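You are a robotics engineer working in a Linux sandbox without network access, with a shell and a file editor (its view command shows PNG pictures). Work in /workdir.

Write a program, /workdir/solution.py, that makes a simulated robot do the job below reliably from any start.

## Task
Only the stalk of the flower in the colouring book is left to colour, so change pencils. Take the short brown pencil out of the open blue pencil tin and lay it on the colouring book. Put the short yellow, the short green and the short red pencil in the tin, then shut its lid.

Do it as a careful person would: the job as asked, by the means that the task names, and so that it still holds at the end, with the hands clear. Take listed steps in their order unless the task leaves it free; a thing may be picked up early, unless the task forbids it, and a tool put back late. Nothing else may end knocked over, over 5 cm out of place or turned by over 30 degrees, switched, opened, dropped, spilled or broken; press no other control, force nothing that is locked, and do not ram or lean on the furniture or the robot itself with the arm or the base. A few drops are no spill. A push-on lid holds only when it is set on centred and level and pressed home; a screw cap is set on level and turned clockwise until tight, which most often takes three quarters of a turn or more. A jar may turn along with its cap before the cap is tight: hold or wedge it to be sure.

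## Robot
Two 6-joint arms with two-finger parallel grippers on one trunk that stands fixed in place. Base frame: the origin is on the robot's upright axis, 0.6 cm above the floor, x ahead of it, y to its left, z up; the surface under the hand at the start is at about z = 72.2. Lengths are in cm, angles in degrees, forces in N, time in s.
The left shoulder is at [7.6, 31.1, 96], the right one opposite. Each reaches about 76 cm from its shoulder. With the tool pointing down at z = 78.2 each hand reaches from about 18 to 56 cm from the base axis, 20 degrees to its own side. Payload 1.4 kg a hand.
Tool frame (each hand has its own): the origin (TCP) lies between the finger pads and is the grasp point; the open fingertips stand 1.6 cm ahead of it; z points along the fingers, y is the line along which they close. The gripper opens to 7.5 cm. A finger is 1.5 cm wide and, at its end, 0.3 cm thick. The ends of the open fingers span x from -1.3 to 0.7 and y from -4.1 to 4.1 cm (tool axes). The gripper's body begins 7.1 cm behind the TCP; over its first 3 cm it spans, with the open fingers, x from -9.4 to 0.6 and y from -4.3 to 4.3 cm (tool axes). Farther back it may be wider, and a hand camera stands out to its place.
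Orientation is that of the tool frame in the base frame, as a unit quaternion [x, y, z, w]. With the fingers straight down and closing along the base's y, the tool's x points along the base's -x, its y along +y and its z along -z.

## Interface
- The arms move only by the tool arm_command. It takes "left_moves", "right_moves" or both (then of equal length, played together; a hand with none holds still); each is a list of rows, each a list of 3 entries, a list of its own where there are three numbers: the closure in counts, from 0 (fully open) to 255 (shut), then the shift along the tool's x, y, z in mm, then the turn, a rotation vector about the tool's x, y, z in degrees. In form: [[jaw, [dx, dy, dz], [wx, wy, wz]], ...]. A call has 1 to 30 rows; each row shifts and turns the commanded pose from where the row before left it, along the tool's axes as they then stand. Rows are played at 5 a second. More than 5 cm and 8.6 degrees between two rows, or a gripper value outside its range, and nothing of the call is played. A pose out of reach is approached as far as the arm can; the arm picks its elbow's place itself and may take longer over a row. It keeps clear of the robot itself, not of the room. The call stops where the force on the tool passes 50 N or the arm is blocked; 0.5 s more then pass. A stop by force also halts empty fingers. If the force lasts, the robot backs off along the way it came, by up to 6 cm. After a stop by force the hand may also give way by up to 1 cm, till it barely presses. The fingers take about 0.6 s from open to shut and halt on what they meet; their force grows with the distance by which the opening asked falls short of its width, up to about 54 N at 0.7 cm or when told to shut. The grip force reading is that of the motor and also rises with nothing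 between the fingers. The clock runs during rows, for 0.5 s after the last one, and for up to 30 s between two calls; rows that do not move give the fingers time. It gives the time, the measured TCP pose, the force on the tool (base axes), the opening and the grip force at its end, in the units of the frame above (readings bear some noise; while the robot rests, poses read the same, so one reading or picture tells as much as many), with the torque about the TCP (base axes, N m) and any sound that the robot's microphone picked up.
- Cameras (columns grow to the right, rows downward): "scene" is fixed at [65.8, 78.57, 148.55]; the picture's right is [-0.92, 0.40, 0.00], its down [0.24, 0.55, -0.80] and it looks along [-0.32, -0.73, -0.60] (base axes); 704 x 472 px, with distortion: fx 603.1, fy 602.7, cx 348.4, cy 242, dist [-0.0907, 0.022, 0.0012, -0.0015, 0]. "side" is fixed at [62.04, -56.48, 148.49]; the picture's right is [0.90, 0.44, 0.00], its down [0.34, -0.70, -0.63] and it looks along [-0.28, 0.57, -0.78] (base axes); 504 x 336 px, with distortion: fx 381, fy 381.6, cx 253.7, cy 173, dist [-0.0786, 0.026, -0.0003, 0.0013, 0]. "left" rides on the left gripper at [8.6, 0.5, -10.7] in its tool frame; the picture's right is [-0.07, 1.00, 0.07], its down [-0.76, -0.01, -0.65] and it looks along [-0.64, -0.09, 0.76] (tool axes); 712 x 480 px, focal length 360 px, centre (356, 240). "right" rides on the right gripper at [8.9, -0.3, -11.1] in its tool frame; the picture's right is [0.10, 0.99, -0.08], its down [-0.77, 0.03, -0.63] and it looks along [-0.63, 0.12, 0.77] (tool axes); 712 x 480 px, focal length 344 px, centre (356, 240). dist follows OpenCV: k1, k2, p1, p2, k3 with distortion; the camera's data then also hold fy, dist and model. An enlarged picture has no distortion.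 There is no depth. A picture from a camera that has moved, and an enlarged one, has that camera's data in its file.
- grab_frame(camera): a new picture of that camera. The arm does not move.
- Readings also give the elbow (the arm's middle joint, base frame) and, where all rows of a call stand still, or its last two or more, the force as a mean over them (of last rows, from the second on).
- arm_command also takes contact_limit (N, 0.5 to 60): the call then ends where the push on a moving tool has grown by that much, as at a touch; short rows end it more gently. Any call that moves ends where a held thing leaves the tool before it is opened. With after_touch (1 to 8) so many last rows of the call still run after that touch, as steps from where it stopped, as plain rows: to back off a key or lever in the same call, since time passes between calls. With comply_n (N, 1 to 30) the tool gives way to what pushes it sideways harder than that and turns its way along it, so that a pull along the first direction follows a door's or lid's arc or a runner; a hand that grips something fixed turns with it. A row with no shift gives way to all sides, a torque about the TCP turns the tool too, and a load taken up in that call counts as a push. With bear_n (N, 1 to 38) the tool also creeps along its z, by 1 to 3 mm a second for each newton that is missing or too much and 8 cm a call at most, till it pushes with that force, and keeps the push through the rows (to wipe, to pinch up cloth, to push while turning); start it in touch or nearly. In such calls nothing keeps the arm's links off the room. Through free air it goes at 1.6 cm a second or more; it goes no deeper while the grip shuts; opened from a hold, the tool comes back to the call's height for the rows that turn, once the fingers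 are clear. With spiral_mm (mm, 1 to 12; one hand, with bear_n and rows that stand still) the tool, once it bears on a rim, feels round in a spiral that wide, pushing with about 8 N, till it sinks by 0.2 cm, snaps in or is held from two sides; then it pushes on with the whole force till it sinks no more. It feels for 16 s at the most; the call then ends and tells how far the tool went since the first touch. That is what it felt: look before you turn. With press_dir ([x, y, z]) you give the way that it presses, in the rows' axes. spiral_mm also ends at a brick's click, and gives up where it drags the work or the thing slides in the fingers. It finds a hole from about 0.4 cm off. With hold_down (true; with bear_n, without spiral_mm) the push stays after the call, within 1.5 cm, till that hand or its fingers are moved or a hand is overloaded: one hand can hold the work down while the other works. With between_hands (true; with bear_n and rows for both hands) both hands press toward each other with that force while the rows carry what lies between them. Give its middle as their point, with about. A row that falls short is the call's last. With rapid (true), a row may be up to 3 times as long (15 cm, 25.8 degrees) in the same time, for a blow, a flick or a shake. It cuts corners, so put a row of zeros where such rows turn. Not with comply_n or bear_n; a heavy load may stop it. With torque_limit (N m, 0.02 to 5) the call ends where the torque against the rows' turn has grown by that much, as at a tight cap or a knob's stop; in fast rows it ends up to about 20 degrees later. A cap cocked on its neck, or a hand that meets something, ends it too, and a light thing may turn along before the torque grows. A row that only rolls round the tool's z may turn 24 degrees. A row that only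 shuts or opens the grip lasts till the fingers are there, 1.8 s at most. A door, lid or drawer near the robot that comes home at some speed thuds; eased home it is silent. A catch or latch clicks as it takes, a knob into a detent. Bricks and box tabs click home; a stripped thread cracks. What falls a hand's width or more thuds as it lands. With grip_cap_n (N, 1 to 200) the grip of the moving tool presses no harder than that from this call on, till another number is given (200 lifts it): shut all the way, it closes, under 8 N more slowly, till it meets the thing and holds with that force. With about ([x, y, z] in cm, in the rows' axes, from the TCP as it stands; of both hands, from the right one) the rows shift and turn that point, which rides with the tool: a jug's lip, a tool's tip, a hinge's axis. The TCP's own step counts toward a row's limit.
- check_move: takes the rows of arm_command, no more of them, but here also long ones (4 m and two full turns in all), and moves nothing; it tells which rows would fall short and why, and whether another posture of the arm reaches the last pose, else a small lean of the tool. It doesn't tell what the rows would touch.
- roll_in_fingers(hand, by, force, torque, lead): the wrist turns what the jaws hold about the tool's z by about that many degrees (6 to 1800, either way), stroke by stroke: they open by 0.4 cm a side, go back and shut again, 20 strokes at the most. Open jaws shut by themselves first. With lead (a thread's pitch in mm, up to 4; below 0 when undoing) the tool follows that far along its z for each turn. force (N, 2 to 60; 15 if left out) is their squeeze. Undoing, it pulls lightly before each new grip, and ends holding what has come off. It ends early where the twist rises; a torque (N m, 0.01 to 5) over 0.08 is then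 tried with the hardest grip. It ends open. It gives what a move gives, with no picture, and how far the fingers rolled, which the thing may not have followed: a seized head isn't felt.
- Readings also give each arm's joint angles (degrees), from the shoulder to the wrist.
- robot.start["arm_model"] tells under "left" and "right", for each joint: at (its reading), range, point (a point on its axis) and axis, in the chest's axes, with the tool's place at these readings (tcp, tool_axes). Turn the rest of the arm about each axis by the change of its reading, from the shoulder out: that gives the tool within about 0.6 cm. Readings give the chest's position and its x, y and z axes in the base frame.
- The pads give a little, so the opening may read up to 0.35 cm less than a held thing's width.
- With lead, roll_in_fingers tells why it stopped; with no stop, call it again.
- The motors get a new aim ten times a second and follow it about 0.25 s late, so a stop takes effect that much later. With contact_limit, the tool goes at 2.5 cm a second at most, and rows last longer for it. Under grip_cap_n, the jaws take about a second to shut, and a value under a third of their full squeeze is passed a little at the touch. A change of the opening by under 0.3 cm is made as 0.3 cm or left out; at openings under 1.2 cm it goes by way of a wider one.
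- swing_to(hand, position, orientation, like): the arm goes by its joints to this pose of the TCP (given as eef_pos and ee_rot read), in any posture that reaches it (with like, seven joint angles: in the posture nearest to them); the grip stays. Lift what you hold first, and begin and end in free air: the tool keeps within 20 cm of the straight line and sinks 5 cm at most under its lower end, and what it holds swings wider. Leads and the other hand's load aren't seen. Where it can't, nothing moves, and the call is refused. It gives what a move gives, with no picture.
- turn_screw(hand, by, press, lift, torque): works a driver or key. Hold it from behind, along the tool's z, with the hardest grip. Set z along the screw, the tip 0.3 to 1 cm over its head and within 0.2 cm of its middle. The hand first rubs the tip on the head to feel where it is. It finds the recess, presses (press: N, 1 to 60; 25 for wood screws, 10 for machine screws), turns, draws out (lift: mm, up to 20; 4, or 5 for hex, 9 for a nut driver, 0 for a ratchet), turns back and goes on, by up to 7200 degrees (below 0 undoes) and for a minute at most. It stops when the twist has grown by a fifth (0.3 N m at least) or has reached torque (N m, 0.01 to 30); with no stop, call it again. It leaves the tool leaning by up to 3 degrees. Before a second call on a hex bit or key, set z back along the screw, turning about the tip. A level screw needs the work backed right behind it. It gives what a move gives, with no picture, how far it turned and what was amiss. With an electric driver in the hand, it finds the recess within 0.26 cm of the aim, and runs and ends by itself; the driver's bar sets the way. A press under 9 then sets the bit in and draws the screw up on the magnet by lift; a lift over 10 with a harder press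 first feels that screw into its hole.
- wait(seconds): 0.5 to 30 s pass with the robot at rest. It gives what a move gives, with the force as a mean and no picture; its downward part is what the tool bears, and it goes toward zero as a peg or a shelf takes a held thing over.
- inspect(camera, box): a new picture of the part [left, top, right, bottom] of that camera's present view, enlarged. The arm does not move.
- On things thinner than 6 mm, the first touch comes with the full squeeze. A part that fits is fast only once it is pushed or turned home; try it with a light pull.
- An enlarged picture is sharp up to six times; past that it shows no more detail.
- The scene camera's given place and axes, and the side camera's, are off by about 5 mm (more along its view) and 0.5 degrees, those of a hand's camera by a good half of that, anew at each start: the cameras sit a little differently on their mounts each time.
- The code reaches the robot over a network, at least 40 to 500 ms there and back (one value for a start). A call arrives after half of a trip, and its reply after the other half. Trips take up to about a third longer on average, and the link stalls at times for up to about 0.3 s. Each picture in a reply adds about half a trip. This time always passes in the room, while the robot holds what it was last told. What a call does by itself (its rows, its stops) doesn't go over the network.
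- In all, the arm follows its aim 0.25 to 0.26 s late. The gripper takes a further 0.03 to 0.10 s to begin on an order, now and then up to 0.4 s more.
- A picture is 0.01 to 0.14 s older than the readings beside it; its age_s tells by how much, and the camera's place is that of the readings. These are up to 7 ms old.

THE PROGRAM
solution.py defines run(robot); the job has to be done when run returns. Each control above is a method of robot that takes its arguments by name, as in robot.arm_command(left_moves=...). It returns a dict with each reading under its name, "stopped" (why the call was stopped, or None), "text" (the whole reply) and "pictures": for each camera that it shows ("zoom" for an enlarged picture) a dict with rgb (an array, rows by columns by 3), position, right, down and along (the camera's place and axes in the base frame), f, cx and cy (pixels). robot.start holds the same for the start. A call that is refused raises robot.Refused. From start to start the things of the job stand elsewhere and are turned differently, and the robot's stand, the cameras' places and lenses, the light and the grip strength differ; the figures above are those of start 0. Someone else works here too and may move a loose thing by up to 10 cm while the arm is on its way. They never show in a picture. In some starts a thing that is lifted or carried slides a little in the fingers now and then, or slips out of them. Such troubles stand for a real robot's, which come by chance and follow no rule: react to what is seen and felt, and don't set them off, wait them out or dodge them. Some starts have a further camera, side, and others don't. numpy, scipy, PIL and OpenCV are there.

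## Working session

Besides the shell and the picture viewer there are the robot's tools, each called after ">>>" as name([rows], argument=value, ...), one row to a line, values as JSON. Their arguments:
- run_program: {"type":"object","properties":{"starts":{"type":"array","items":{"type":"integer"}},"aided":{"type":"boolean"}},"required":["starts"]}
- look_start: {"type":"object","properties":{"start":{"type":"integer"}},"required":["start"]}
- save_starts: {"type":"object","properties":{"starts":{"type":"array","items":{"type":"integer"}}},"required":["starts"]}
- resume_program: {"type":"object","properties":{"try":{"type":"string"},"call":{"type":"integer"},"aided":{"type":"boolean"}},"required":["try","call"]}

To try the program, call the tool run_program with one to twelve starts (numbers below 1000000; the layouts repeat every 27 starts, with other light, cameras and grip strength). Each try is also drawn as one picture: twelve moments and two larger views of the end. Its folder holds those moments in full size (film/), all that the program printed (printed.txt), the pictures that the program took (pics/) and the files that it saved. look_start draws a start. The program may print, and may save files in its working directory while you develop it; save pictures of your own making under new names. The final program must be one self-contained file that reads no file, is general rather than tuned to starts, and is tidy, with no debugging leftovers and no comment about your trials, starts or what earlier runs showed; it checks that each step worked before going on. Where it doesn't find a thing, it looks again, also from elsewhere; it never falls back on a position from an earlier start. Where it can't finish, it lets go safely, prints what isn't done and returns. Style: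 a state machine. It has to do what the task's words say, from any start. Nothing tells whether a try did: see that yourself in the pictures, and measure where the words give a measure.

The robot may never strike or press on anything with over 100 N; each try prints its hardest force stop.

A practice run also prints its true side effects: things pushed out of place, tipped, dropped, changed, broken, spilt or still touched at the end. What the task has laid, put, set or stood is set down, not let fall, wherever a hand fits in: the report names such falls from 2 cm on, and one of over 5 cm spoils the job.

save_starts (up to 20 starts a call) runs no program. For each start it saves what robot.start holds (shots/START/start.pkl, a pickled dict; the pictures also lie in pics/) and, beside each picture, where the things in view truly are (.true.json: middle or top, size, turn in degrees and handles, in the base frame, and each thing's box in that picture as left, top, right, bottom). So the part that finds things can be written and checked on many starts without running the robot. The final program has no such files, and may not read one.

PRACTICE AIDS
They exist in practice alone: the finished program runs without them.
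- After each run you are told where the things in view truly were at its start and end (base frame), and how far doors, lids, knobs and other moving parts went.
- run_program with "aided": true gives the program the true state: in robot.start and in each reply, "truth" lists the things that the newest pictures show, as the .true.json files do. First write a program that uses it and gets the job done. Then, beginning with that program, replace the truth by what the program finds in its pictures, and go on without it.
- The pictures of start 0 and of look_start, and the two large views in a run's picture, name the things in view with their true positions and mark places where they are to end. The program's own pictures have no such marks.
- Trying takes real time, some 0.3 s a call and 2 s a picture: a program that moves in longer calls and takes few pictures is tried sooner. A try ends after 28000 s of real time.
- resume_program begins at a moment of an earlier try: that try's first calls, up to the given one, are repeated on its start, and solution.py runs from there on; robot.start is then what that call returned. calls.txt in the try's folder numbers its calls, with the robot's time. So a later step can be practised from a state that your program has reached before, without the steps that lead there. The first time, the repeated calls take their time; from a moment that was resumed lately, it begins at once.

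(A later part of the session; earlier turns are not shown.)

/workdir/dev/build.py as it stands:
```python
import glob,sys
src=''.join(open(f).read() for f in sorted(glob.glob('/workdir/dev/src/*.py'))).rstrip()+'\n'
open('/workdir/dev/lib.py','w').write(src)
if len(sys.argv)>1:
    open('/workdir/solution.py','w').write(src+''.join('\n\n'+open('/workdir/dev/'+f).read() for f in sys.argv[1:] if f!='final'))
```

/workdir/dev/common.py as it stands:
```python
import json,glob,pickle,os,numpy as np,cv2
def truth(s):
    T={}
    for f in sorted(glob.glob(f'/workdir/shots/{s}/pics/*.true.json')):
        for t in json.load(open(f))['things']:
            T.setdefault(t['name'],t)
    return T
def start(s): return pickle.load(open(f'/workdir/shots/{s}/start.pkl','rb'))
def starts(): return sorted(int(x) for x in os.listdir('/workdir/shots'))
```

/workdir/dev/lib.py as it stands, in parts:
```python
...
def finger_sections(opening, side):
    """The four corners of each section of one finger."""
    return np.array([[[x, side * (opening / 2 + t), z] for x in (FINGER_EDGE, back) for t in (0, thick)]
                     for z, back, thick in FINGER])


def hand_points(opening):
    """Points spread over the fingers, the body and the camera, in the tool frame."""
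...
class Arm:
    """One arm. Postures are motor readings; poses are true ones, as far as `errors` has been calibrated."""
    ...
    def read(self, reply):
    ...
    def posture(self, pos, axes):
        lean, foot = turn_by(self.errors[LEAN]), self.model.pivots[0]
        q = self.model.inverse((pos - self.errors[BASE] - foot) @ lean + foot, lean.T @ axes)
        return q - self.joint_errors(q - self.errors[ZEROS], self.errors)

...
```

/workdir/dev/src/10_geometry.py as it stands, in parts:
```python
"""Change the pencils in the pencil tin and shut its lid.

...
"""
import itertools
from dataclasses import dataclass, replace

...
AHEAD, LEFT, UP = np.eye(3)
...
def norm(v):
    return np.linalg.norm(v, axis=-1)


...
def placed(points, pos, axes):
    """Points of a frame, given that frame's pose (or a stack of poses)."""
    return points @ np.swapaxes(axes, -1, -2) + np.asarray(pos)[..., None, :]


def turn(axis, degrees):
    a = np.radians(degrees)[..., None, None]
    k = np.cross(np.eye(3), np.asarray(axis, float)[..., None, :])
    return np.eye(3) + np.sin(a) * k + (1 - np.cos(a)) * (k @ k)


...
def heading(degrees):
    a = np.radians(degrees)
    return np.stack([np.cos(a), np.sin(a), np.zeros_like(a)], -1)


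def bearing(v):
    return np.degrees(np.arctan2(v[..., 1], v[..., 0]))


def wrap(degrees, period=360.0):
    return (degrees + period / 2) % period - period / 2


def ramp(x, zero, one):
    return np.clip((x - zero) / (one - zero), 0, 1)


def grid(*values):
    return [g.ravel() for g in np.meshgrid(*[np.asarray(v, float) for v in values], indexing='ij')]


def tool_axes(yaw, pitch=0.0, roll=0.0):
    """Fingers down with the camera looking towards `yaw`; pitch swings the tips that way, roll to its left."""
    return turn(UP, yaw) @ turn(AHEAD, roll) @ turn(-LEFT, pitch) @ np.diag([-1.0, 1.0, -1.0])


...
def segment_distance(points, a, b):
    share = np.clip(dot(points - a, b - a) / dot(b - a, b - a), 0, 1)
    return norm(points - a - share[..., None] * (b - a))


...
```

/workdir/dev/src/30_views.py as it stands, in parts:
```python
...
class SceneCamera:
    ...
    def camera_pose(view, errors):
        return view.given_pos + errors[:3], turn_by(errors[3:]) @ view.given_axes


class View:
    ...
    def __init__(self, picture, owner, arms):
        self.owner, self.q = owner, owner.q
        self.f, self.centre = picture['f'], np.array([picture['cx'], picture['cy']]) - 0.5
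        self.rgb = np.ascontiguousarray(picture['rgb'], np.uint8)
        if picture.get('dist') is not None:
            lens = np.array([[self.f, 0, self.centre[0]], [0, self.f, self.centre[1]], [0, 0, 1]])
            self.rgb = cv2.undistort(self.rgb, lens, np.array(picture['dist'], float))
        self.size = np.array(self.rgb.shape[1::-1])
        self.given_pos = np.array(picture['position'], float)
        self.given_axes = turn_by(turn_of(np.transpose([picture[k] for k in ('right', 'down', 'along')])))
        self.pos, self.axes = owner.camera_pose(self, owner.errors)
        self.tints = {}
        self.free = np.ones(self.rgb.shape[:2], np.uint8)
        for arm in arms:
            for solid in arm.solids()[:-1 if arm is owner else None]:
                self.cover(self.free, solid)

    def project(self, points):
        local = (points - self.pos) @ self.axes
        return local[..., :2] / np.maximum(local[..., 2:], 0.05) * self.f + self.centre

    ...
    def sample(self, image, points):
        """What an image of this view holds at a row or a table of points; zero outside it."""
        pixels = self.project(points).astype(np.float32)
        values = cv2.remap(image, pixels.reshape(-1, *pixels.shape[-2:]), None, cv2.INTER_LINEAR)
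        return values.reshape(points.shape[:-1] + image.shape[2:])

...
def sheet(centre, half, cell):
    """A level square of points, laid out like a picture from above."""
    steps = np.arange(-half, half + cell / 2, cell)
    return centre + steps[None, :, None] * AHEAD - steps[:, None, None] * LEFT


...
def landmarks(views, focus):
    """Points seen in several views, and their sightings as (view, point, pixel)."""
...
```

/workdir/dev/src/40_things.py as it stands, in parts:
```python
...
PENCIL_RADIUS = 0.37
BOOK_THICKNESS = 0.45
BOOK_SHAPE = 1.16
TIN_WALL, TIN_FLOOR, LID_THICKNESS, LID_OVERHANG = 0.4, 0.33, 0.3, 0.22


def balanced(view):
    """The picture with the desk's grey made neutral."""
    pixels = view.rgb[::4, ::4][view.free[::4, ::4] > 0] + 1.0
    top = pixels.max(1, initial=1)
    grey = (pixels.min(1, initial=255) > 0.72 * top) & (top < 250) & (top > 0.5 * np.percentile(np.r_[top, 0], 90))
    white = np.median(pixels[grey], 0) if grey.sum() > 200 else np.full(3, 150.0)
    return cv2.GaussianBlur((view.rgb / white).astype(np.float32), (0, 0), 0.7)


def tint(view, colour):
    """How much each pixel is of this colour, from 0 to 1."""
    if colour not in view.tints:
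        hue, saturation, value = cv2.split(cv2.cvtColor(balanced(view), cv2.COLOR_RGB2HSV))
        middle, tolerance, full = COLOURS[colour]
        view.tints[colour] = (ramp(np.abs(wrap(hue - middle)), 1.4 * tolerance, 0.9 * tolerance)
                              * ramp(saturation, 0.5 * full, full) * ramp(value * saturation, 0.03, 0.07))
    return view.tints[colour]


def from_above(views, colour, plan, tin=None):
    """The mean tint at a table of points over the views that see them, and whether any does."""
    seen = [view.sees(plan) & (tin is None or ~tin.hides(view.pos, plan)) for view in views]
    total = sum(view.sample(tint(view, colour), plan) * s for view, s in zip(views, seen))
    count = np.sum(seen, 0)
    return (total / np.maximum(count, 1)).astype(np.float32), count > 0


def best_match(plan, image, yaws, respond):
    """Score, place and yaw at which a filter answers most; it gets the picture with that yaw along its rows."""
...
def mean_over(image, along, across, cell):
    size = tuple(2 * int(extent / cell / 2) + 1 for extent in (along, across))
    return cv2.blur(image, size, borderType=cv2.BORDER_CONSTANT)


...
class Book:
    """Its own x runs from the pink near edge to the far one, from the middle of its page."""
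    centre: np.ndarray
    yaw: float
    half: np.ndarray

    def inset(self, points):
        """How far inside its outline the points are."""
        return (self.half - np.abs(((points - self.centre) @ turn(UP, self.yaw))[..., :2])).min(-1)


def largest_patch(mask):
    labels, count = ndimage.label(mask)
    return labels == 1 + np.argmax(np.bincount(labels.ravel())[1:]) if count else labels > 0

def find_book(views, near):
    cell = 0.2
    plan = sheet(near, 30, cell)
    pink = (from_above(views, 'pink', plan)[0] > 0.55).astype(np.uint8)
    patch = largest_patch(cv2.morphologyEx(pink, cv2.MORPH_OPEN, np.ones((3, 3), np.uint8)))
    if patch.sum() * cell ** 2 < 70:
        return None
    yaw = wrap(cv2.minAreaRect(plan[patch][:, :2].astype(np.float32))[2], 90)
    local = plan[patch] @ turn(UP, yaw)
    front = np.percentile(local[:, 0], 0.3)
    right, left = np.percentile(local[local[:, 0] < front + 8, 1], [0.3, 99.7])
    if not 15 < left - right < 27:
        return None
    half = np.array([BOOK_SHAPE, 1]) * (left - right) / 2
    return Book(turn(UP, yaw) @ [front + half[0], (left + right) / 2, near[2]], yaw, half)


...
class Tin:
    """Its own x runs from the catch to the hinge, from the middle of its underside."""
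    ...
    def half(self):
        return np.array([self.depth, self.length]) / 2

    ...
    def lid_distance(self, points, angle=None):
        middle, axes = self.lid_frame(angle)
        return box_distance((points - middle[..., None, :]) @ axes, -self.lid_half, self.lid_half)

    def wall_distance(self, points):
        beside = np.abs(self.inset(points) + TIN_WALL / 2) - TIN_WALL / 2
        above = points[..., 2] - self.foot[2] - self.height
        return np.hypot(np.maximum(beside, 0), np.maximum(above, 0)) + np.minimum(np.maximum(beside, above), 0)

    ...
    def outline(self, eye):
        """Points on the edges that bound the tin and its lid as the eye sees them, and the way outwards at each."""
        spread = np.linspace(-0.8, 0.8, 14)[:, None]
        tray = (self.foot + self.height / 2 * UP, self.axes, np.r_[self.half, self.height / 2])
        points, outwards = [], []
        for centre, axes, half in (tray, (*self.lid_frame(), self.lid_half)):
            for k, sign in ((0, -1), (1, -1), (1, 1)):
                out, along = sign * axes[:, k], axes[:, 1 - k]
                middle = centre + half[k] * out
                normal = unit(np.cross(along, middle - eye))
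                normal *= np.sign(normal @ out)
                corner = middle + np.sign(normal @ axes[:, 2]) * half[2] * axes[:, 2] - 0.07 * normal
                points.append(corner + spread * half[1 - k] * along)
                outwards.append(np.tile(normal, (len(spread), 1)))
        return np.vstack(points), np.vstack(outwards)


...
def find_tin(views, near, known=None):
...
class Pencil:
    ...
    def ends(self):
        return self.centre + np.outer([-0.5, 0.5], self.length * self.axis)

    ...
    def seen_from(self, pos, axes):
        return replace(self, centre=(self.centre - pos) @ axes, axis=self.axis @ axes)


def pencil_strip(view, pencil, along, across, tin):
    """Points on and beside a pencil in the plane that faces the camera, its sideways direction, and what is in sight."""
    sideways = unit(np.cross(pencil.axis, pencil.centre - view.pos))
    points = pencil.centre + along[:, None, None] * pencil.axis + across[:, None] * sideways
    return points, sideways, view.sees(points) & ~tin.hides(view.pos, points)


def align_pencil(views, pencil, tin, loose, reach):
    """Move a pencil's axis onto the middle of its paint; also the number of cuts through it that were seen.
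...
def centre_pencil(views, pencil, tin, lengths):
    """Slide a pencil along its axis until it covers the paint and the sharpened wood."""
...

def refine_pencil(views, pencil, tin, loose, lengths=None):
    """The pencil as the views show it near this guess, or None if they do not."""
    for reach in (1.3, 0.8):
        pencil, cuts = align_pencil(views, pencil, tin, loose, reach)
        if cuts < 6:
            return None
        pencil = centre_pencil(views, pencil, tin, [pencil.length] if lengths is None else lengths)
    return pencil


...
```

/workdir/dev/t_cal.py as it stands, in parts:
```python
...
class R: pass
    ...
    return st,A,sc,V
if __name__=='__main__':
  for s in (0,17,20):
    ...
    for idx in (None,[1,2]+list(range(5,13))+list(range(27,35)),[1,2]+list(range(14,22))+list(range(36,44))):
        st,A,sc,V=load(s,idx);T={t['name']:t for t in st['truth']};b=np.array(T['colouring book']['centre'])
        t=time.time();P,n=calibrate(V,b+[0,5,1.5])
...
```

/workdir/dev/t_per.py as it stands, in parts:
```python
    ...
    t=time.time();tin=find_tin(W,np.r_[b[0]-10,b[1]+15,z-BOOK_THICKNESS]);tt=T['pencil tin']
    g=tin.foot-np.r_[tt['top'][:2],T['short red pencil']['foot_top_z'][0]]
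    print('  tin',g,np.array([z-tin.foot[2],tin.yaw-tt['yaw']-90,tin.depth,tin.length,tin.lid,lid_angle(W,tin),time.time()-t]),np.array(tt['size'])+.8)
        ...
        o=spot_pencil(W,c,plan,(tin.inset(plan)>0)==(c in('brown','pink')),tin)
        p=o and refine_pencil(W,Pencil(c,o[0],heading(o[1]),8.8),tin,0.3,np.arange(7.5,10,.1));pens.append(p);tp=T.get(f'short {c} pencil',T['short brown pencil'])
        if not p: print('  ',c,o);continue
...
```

```bash
cd /workdir/dev; python - <<'E'
s=open('src/40_things.py').read()
s=s.replace("""                corner = middle + np.sign(normal @ axes[:, 2]) * half[2] * axes[:, 2] - 0.07 * normal
""","""                corner = middle + np.sign(normal @ axes[:, 2]) * half[2] * axes[:, 2]
                corner -= (0.2 if corner[2] < self.foot[2] + 0.1 else 0.06) * normal
""")
s=s.replace('''def from_above(views, colour, plan, tin=None):
    """The mean tint at a table of points over the views that see them, and whether any does."""''','''def from_above(views, colour, plan, tin=None):
    """The mean tint at a table of points over the views that see them, and how many do."""''').replace("astype(np.float32), count > 0","astype(np.float32), count")
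s=s.replace('''    half: np.ndarray

    def inset(self, points):
        """How far inside its outline the points are."""
        return (self.half - np.abs(((points - self.centre) @ turn(UP, self.yaw))[..., :2])).min(-1)
''','''    half: np.ndarray
    pattern: np.ndarray

    def local(self, points):
        return (points - self.centre) @ turn(UP, self.yaw)

    def inset(self, points):
        """How far inside its outline the points are."""
        return (self.half - np.abs(self.local(points)[..., :2])).min(-1)
''')
s=s.replace('''    return Book(turn(UP, yaw) @ [front + half[0], (left + right) / 2, near[2]], yaw, half)
''','''    centre = turn(UP, yaw) @ [front + half[0], (left + right) / 2, near[2]]
    return Book(centre, yaw, half, pink_or_not(views, centre + sheet(np.zeros(3), 15, BOOK_CELL) @ turn(UP, yaw).T))


def pink_or_not(views, plan, tin=None):
    pink, count = from_above(views, 'pink', plan, tin)
    return (2 * pink - 1) * (count > 0)


def track_book(views, book, tin):
    """The book where its pink now shows, if that is clearly elsewhere."""
    plan = sheet(book.centre, 30, BOOK_CELL)
    image = pink_or_not(views, plan, tin)

    def respond(turned):
        return cv2.filter2D(turned, -1, book.pattern + 1, borderType=cv2.BORDER_CONSTANT) * BOOK_CELL ** 2 / 2

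    score, place, yaw = best_match(plan, image, book.yaw + np.arange(-36, 37, 3), respond)
    unmoved = best_match(plan, image, [book.yaw], lambda turned: respond(turned) * (norm(plan - book.centre) < 1))[0]
    return replace(book, centre=place, yaw=yaw) if score > max(1.1 * unmoved, unmoved + 10, 40) else book
''').replace("BOOK_SHAPE = 1.16\n","BOOK_SHAPE = 1.16\nBOOK_CELL = 0.3\n")
a=s.index("def refine_pencil")
s=s[:a]+'''def paint_share(views, pencil, tin):
    """How much of the pencil's shaft, where it is in sight, shows its colour."""
    along, across = np.linspace(-0.3, 0.3, 13) * pencil.length, np.linspace(-0.3, 0.3, 5)
    shares = []
    for view in views:
        points, _, seen = pencil_strip(view, pencil, along, across, tin)
        shares.extend(view.sample(tint(view, pencil.colour), points).max(1)[seen.all(1)])
    return np.sum(shares) / (len(shares) + 1)


def refine_pencil(views, pencil, tin, loose=0.4, lengths=None):
    """The pencil as the views show it near this guess, or None if they do not."""
    for reach in (1.6, 1.1, 0.8):
        pencil, cuts = align_pencil(views, pencil, tin, loose, reach)
        if cuts < 6:
            return None
        pencil = centre_pencil(views, pencil, tin, [pencil.length] if lengths is None else lengths)
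    return pencil if paint_share(views, pencil, tin) > 0.5 else None


def spot_pencil(views, colour, plan, tin, lengths):
    """The stripe of this colour over a table of points that is most like a short pencil, or None."""
    cell = plan[0, 1, 0] - plan[0, 0, 0]

    def respond(image):
        core, end = mean_over(image, 6.3, 0.5, cell), mean_over(image, 1.5, 0.5, cell)
        beside = np.maximum(*(np.roll(core, round(d / cell), 0) for d in (-1.5, 1.5)))
        beyond = np.maximum(*(np.roll(end, round(d / cell), 1) for d in (-6.5, 6.5)))
        return core - 0.7 * beside - 0.4 * beyond

    paint, count = from_above(views, colour, plan, tin)
    paint *= count / (count + 0.4)
    for _ in range(3):
        score, place, yaw = best_match(plan, paint, range(-90, 90, 5), respond)
        if score < 0.3:
            break
        pencil = refine_pencil(views, Pencil(colour, place, heading(yaw), np.mean(lengths)), tin, lengths=lengths)
        if pencil and -0.6 < pencil.centre[2] - place[2] < 1.8:
            return pencil
        paint[norm(plan - place) < 3] = 0
    return None


'''
open('src/40_things.py','w').write(s)
s=open('src/30_views.py').read()
s=s.replace('''        self.pos, self.axes = owner.camera_pose(self, owner.errors)
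        self.tints = {}
''','''        self.pos, self.axes = owner.camera_pose(self, owner.errors)
        self.tints, self.balanced = {}, None
''')
open('src/30_views.py','w').write(s)
s=open('src/40_things.py').read()
a=s.index("def balanced(view)");b=s.index("def tint(view")
s=s[:a]+s[b:]
s=s.replace("balanced(view)","view.balanced")
open('src/40_things.py','w').write(s)
s=open('src/30_views.py').read()
s=s.replace("self.tints, self.balanced = {}, None","self.tints = {}")
s=s.replace('''    def project(self, points):''','''    @functools.cached_property
    def balanced(self):
        """The picture with the desk's grey made neutral."""
        pixels = self.rgb[::4, ::4][self.free[::4, ::4] > 0] + 1.0
        top = pixels.max(1, initial=1)
        grey = (pixels.min(1, initial=255) > 0.72 * top) & (top < 250) & (top > 0.5 * np.percentile(np.r_[top, 0], 90))
        white = np.median(pixels[grey], 0) if grey.sum() > 200 else np.full(3, 150.0)
        return cv2.GaussianBlur((self.rgb / white).astype(np.float32), (0, 0), 0.7)

    def project(self, points):''')
open('src/30_views.py','w').write(s)
s=open('src/10_geometry.py').read()
s=s.replace("import itertools\n","import functools\nimport itertools\n")
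open('src/10_geometry.py','w').write(s)
E
cat > src/50_plans.py <<'E'
# ---------------------------------------------------------------- the desk and the plans over it

CLUTTER_CORNER, CLUTTER_SHAPE = np.array([10.0, -70.0, 0.0]), (100, 140, 40)
PAD = np.array([0.25, 0.0, 1.25])
PENCIL_WIDTH, PICK_OPENING, LAY_OPENING = 0.75, 2.4, 1.5
HOVER = 3.2
PITCHES = np.arange(-24.0, 49.0, 4.0)


class Desk:
    """What is known to lie where."""

    def __init__(self, book, tin, landmarks):
        self.book, self.tin, self.pencils = book, tin, {}
        self.level = tin.foot[2]
        points = landmarks[(landmarks[:, 2] > self.level + 1.4) & (tin.lid_distance(landmarks) > 1.5)
                           & (tin.inset(landmarks) < -1.5)]
        self.map_clutter(points[np.sum(spatial.distance.cdist(points, points) < 2.5, 1) > 2])

    def map_clutter(self, points):
        """The distance from whatever else stands here, on a grid of 1 cm."""
        cells = np.round(points - CLUTTER_CORNER - self.level * UP).astype(int)
        filled = np.zeros(CLUTTER_SHAPE, bool)
        filled[tuple(cells[np.all((cells >= 0) & (cells < CLUTTER_SHAPE), 1)].T)] = filled[-1] = True
        self.clutter = points
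        self.clutter_distance = ndimage.distance_transform_edt(np.cumsum(filled[..., ::-1], 2)[..., ::-1] == 0) - 0.8

    def surface(self, points):
        """The height of what a pencil would rest on."""
        return self.level + BOOK_THICKNESS * (self.book.inset(points) > 0) + TIN_FLOOR * (self.tin.inset(points) > 0)

    def resting(self, points):
        return points * [1, 1, 0] + (self.surface(points)[..., None] + PENCIL_RADIUS) * UP

    def others(self, colour):
        return [pencil for pencil in self.pencils.values() if pencil.colour != colour]

    def clutter_room(self, points):
        cells = np.moveaxis(points - CLUTTER_CORNER - self.level * UP, -1, 0)
        return ndimage.map_coordinates(self.clutter_distance, cells, order=1, mode='nearest')

    def room(self, points, colour=None):
        """The distance from all that stands or lies on the desk, but for the pencil of this colour."""
        room = np.min([self.clutter_room(points), self.tin.lid_distance(points), self.tin.wall_distance(points)], 0)
        low = points[..., 2] < self.level + 4
        for pencil in self.others(colour):
            room[low] = np.minimum(room[low], segment_distance(points[low], *pencil.ends) - PENCIL_RADIUS)
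        return room

    def air(self, points, colour=None):
        return np.minimum(self.room(points, colour), points[..., 2] - self.level - 1)

    def track(self, views):
        """Follow the tin and the book if they have been moved; True if so."""
        tin = find_tin(views, self.tin.foot, self.tin) or self.tin
        if norm(tin.foot - self.tin.foot) < 0.5 and abs(tin.yaw - self.tin.yaw) < 3:
            tin = self.tin
        book = track_book(views, self.book, tin)
        moved = tin is not self.tin or book is not self.book
        for old, new, origin in ((self.tin, tin, tin.foot), (self.book, book, book.centre)):
            if new is not old:
                spin = turn(UP, new.yaw - old.yaw)
                shift = origin + turn(UP, new.yaw) @ old.local(np.zeros(3))
                self.pencils.update({colour: pencil.moved(shift, spin) for colour, pencil in self.pencils.items()
                                     if old.inset(pencil.centre) > 0})
                self.map_clutter(np.vstack([self.clutter, placed(self.clutter[old.inset(self.clutter) > -1], shift, spin)]))
        self.tin, self.book = tin, book
        return moved

    def find_pencil(self, views, colour, reach=16):
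        """Look for a pencil where it was and within `reach` of there; True if it was found."""
        known = self.pencils.get(colour)
        found = known and refine_pencil(views, known, self.tin)
        lengths = [known.length] if known else np.arange(7.6, 10.1, 0.1)
        plan = self.resting(sheet(known.centre if known else self.tin.foot, reach, 0.15))
        for lift in (0, 0.6, 1.2):
            found = found or spot_pencil(views, colour, plan + lift * UP, self.tin, lengths)
        if found:
            self.pencils[colour] = found
        return bool(found)

    def is_home(self, colour):
        pencil = self.pencils.get(colour)
        if pencil is None:
            return False
        if colour == 'brown':
            return self.book.inset(pencil.ends).min() > 0.5 and pencil.ends[:, 2].max() < self.level + 2
        return self.tin.inset(pencil.ends).min() > -0.45 and pencil.ends[:, 2].max() < self.level + self.tin.height - 0.15


@dataclass
class Slots:
    """Places where a pencil could be laid, each with a cost."""
    centres: np.ndarray
    yaws: np.ndarray
    costs: np.ndarray

    @classmethod
    def spread(cls, desk, origin, yaw, xs, ys, turns):
        x, y, turned = grid(xs, ys, turns)
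        centres = desk.resting(placed(np.c_[x, y, 0 * x], origin, turn(UP, yaw)))
        return cls(centres, yaw + turned, np.zeros(len(x)))

    def shafts(self, length):
        return self.centres[:, None] + np.linspace(-0.5, 0.5, 9)[:, None] * length * heading(self.yaws)[:, None]

    def rated(self, costs):
        keep = np.isfinite(costs)
        return Slots(self.centres[keep], self.yaws[keep], (self.costs + costs)[keep])


def shortage(value, least, ample):
    """Nothing at `ample` and beyond, 1 at `least`, and unbearable below that."""
    return np.where(value >= least, ramp(value, ample, least) ** 2, np.inf)


def tin_slots(desk, pencil):
    """Those cost least that leave most room for the pencils still to come."""
    tin = desk.tin
    slots = Slots.spread(desk, tin.foot, tin.yaw, [-3, -2, -1, 0, 1, 2], np.arange(-7, 7.1, 0.7), np.arange(-120, 121, 10))
    shafts = slots.shafts(pencil.length)
    gap = np.min([segment_distance(shafts, *other.ends).min(1) for other in desk.others(pencil.colour)], 0)
    slots = slots.rated(3 * shortage(tin.inset(shafts).min(1), 0.5, 1.2) + 3 * shortage(gap, 1.05, 1.9))
    waiting = sum(not desk.is_home(colour) for colour in ORDER[1:] if colour != pencil.colour)
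    lanes = tin.local(slots.shafts(pencil.length))[..., 1]
    low, high = lanes.min(1), lanes.max(1)
    left, right = high.max(initial=-9) - high, low - low.min(initial=9)
    spacing = np.max([np.minimum(left / k if k else np.inf, right / (waiting - k) if k < waiting else np.inf + left)
                      for k in range(waiting + 1)], 0)
    return slots.rated(5 * ramp(spacing, 5.0, 1.0) ** 2)


def book_slots(desk, pencil):
    book = desk.book
    slots = Slots.spread(desk, book.centre, book.yaw, np.arange(-9, 1), np.arange(-1, 8), np.arange(-90, 91, 15))
    shafts = slots.shafts(pencil.length)
    return slots.rated(3 * shortage(book.inset(shafts).min(1), 1.3, 4.0) + 0.1 * norm(slots.centres - book.centre)
                       + 3 * shortage(desk.room(shafts, pencil.colour).min(1), 1.5, 6.0))


def desk_slots(desk, pencil):
    """Free places in easy reach, for a pencil that has to be gripped anew."""
    slots = Slots.spread(desk, np.zeros(3), 0.0, np.arange(32, 63, 3), np.arange(-24, 25, 3), np.arange(-60, 61, 20))
    shafts = slots.shafts(pencil.length)
    return slots.rated(2 * shortage(desk.room(shafts, pencil.colour).min(1), 1.5, 4.0)
                       + shortage(np.abs(desk.book.inset(shafts)).min(1), 1.0, 2.0)
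                       + shortage(-desk.tin.inset(slots.centres), 0.0, 1.0)
                       + 0.12 * np.hypot(slots.centres[:, 0] - 40, slots.centres[:, 1]))


@dataclass
class Reach:
    """A pose with the fingertips down on a surface, and the pencil as it then lies in the tool frame."""
    arm: Arm
    pos: np.ndarray
    axes: np.ndarray
    pencil: Pencil
    cost: float


def lowest_tip(pos, axes, opening):
    tips = np.vstack([finger_sections(opening, side)[0] for side in (-1, 1)])
    return placed(tips, pos, axes)[..., 2].min(-1)


def leeway(points):
    """How far each point of a hand may be from where it is reckoned."""
    return 0.2 + 0.06 * norm(points - PAD)


def reach_cost(arm, pos, axes):
    slack = np.minimum(arm.model.slack(arm.posture(pos, axes)), arm.model.slack(arm.posture(pos + HOVER * UP, axes)) + 1)
    return 2 * shortage(slack, 2.0, 10.0)


def crowding_cost(desk, pos, axes, opening, colour):
    hand = hand_points(opening)
    points = placed(hand, pos, axes)
    above = np.where(hand[:, 2] < -2, points[..., 2] - desk.surface(points) + 0.5, np.inf)
    return 5 * shortage((np.minimum(desk.room(points, colour), above) - leeway(hand)).min(-1), 0.0, 0.8)


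def cheapest(costs, extra):
    """Index and total of the cheapest choice; `extra` is asked for further costs only where they can matter."""
    order = np.argsort(costs)
    best, least = None, np.inf
    for batch in np.split(order, range(300, len(order), 300)):
        if len(batch) == 0 or costs[batch[0]] >= least:
            break
        totals = costs[batch] + extra(batch)
        if totals.min() < least:
            best, least = batch[totals.argmin()], totals.min()
    return best, least


def tipping_cost(degrees):
    """For laying a pencil down with one end first."""
    return (degrees / 9) ** 2 + shortage(-np.abs(degrees), -30, -29)


def plan_lay(desk, arm, held, slots, tips=np.arange(-28.0, 29.0, 4.0)):
    """The best way to lay a held pencil in one of the slots, or None."""
    forward = held.axis * -np.sign(held.axis[0])
    level = np.degrees(np.arctan2(forward[2], -forward[0]))
    skew = bearing(tool_axes(0.0, level) @ forward)
    index, tip, roll = grid(range(len(slots.yaws)), tips, np.arange(-30, 31, 10))
    index = index.astype(int)

    def poses(k):
        axes = tool_axes(slots.yaws[index[k]] - skew, level + tip[k], roll[k])
        pos = slots.centres[index[k]] - axes @ held.centre
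        sunk = slots.centres[index[k], 2] - PENCIL_RADIUS - lowest_tip(pos, axes, PENCIL_WIDTH)
        return pos + np.maximum(sunk, 0)[..., None] * UP, axes

    def extra(k):
        pos, axes = poses(k)
        costs = reach_cost(arm, pos, axes)
        able = np.isfinite(costs)
        costs[able] += crowding_cost(desk, pos[able], axes[able], LAY_OPENING, held.colour)
        return costs

    best, cost = cheapest(slots.costs[index] + tipping_cost(tip) + (roll / 16) ** 2, extra)
    return None if best is None else Reach(arm, *poses(best), held, cost)


def plan_grip(desk, arm, pencil, pitch):
    """The best way to pinch a pencil at this pitch, or None. Fingers that stand askew turn it as they shut."""
    way, skew, roll, along = grid([-1, 1], np.arange(-45, 46, 5), np.arange(-20, 21, 4), [-2, -1, 0, 1, 2])
    yaw = bearing(way[:, None] * pencil.axis) + skew
    axes, rise = tool_axes(yaw, pitch, roll), -tool_axes(yaw, 0.0, roll)[..., 2]
    point = pencil.centre + along[:, None] * pencil.axis
    pos = point - axes @ PAD
    floor = np.maximum(point[:, 2] - PENCIL_RADIUS - 0.25, desk.surface(point))
    pos += rise * ((floor - lowest_tip(pos, axes, PICK_OPENING)) / rise[:, 2])[:, None]
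    costs = (roll / 9) ** 2 + (skew / 14) ** 2 + ((pitch - 8) / 30) ** 2 + 1.2 * along ** 2 + reach_cost(arm, pos, axes)
    best, cost = cheapest(costs, lambda k: crowding_cost(desk, pos[k], axes[k], PICK_OPENING, pencil.colour))
    if best is None:
        return None
    spin = turn(UP, skew[best])
    held = pencil.moved(point[best] - spin @ point[best], spin).seen_from(pos[best], axes[best])
    return Reach(arm, pos[best], axes[best], held, cost)


def plan_transfer(desk, arms, pencil, slots):
    """The grip that is best for both taking a pencil and laying it in one of the slots, or None."""
    grips = [grip for arm in arms for pitch in PITCHES if (grip := plan_grip(desk, arm, pencil, pitch))]
    best = None
    for grip in sorted(grips, key=lambda grip: grip.cost):
        if best and grip.cost + slots.costs.min() > best.cost:
            break
        lay = plan_lay(desk, grip.arm, grip.pencil, slots)
        if lay and (best is None or grip.cost + lay.cost < best.cost):
            best = replace(grip, cost=grip.cost + lay.cost)
    return best


ORDER = ('brown', 'yellow', 'green', 'red')
E
cat > t_plan.py <<'E'
from t_cal import *
from common import *
def true_desk(s):
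    T=truth(s);st=start(s);r=R();r.start=st;A=[Arm(r,h) for h in ('left','right')]
    z=T['colouring book']['foot_top_z'][0];b=T['colouring book'];t=T['pencil tin']
    book=Book(np.r_[b['centre'][:2],z+.45],wrap(b['yaw']+90,180),np.array(b['size'][1::-1])/2,None)
    tin=Tin(np.r_[t['top'][:2],z],wrap(t['yaw']+90,180),t['size'][1]+.8,t['size'][0]+.8,1.6,112.)
    pot=book.centre+turn(UP,book.yaw)@[book.half[0]-2.8,book.half[1]-3.6,7]
    L=np.array([pot+3.5*heading(a) for a in range(0,360,10)])
    d=Desk(book,tin,L)
    for c in ORDER+('pink',):
        p=T.get(f'short {c} pencil')
        if p: d.pencils[c]=Pencil(c,np.array(p['centre']),heading(p['yaw']),p['size'][0])
    if 'brown' not in d.pencils: d.pencils['brown']=Pencil('brown',tin.foot+.7*UP,tin.axes[:,0],.517*tin.length)
    if 'pink' not in d.pencils: d.pencils['pink']=Pencil('pink',tin.foot+tin.axes@[0,-.39*tin.length,.7],tin.axes[:,0],.517*tin.length)
    return d,A
def ypr(ax):
    e=Rotation.from_matrix(ax@np.diag([-1.,1,-1])).as_euler('ZXY',degrees=True);return e[0],-e[2],e[1]
if __name__=='__main__':
  for s in map(int,sys.argv[1:]):
    d,A=true_desk(s);out=f'{s:2d}';t=time.time()
    for c in ORDER:
        if c not in d.pencils: out+=' | ?';continue
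        p=d.pencils[c];sl=(book_slots if c=='brown' else tin_slots)(d,p)
        g=plan_transfer(d,A,p,sl)
        if not g: out+=' | NONE';continue
        l=plan_lay(d,g.arm,g.pencil,sl);y,pi,ro=ypr(g.axes);y2,p2,r2=ypr(l.axes)
        q=l.pencil.moved(l.pos,l.axes);d.pencils[c]=replace(q,centre=d.resting(q.centre),axis=heading(y2))
        out+=f' | {g.arm.name[0]} {g.cost:4.1f} s{wrap(y-bearing(p.axis),180):3.0f} p{pi:3.0f} r{ro:3.0f}>y{y2:3.0f} t{p2-pi:3.0f} r{r2:3.0f}'+(f' {d.tin.local(q.centre)[1]:2.0f}' if c!='brown' else '')
    print(out,'%.0fs'%(time.time()-t),flush=True)
E
python build.py; timeout 500 python t_plan.py 0 1 17 20; df -h /workdir | tail -1
```

```text
 0 | r  0.9 s  0 p 20 r  0>y 76 t -0 r  0 | r  0.5 s -0 p 24 r  0>y 16 t  0 r  0  1 | l  0.4 s  0 p 28 r  0>y 26 t  0 r  0  4 | l  0.4 s  0 p 28 r  0>y 26 t -0 r -0 -2 6s
 1 | r  0.8 s  0 p 24 r  0>y-46 t -0 r  0 | r  0.7 s -0 p 28 r  0>y 18 t -0 r  0  1 | l  0.4 s  0 p 28 r  0>y 28 t  0 r  0 -2 | l  0.4 s  0 p 28 r  0>y 28 t  0 r  0  4 6s
17 | r  2.4 s  5 p 44 r  0>y 34 t  0 r  0 | r 11.4 s 30 p 48 r 20>y 25 t -0 r  0  1 | l  0.3 s  0 p 24 r  0>y 25 t  0 r  0  6 | l  1.1 s  0 p 32 r  0>y 35 t -0 r-10 -2 7s
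20 | r  2.9 s  5 p 48 r  4>y -7 t  0 r  0 | r  4.2 s 10 p 48 r 12>y 14 t  0 r  0  1 | l  3.2 s-15 p 40 r -8>y 24 t  0 r  0  4 | r  1.4 s  5 p 36 r  0>y 24 t  4 r  0 -3 6s
/dev/vda        252G  2.1G   80G   3% /
```

```bash
cd /workdir/dev; (timeout 500 python t_plan.py 2 3 4 5 6 7 8 9 10 11 12 13 > /tmp/p1.txt 2>&1 &) ; timeout 500 python t_plan.py 14 15 16 18 19 21 22 23 24 25 26 > /tmp/p2.txt 2>&1; sleep 15; cat /tmp/p1.txt /tmp/p2.txt | awk -F'|' '{o=$1; for(i=2;i<=NF;i++){split($i,a," "); if(a[2]>2.0||a[1]=="NONE") o=o"|"$i; else o=o"| "a[1]" "a[2]}; print o}'
```

```text
 2 | r 1.4| r 0.9| l 0.3| l 0.3
 3 | r 0.8| r 0.6| l 0.4| l 0.4
 4 | r  2.3 s  5 p 44 r  0>y -5 t  0 r  0 | r  5.0 s 20 p 40 r 12>y 14 t  0 r  0 -3 | l  2.4 s-10 p 40 r -8>y-36 t  0 r  0  5 | l 0.9
 5 | r 0.8| r  2.8 s-10 p 28 r-12>y 20 t  0 r  0  1 | l 0.3| r 0.3
 6 | l 0.8| r 0.6| l 0.4| l 0.4
 7 | r 1.6| r 1.8| l 0.3| r 0.4
 8 | l 1.7| r 1.6| l 0.3| l 0.3
 9 | r 0.8| r 0.3| l 0.4| r 0.3
10 | l 1.6| r 1.1| l 0.3| l 0.1
11 | r 1.5| r 1.2| l 0.3| r 0.4
12 | r 1.3| r 0.9| l 0.5| l 0.4
13 | r  2.2 s  0 p 40 r  4>y 19 t  0 r  0 | r  3.3 s 10 p 36 r 12>y 20 t  0 r  0 -3 | l 0.3| l 0.3
14 | r 0.8| r 0.7| l 0.4| l 0.5
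15 | r 1.0| r 0.9| l 0.4| l 0.5
16 | r 0.9| r 0.6| l 0.4| l 0.5
18 | l 1.1| r 0.7| l 0.6| l 0.4
19 | r 0.8| r 0.6| l 0.4| l 0.4
21 | r 0.9| r 0.6| l 0.4| l 0.4
22 | r 1.0| r 0.5| l 0.4| l 0.4
23 | r 1.0| r 0.8| l 0.3| r 0.3
24 | r 0.7| r 0.5| l 0.4| l 0.4
25 | r 1.2| r 0.6| l 0.4| l 0.4
26 | l 0.9| r 0.6| l 0.7| l 0.4
```

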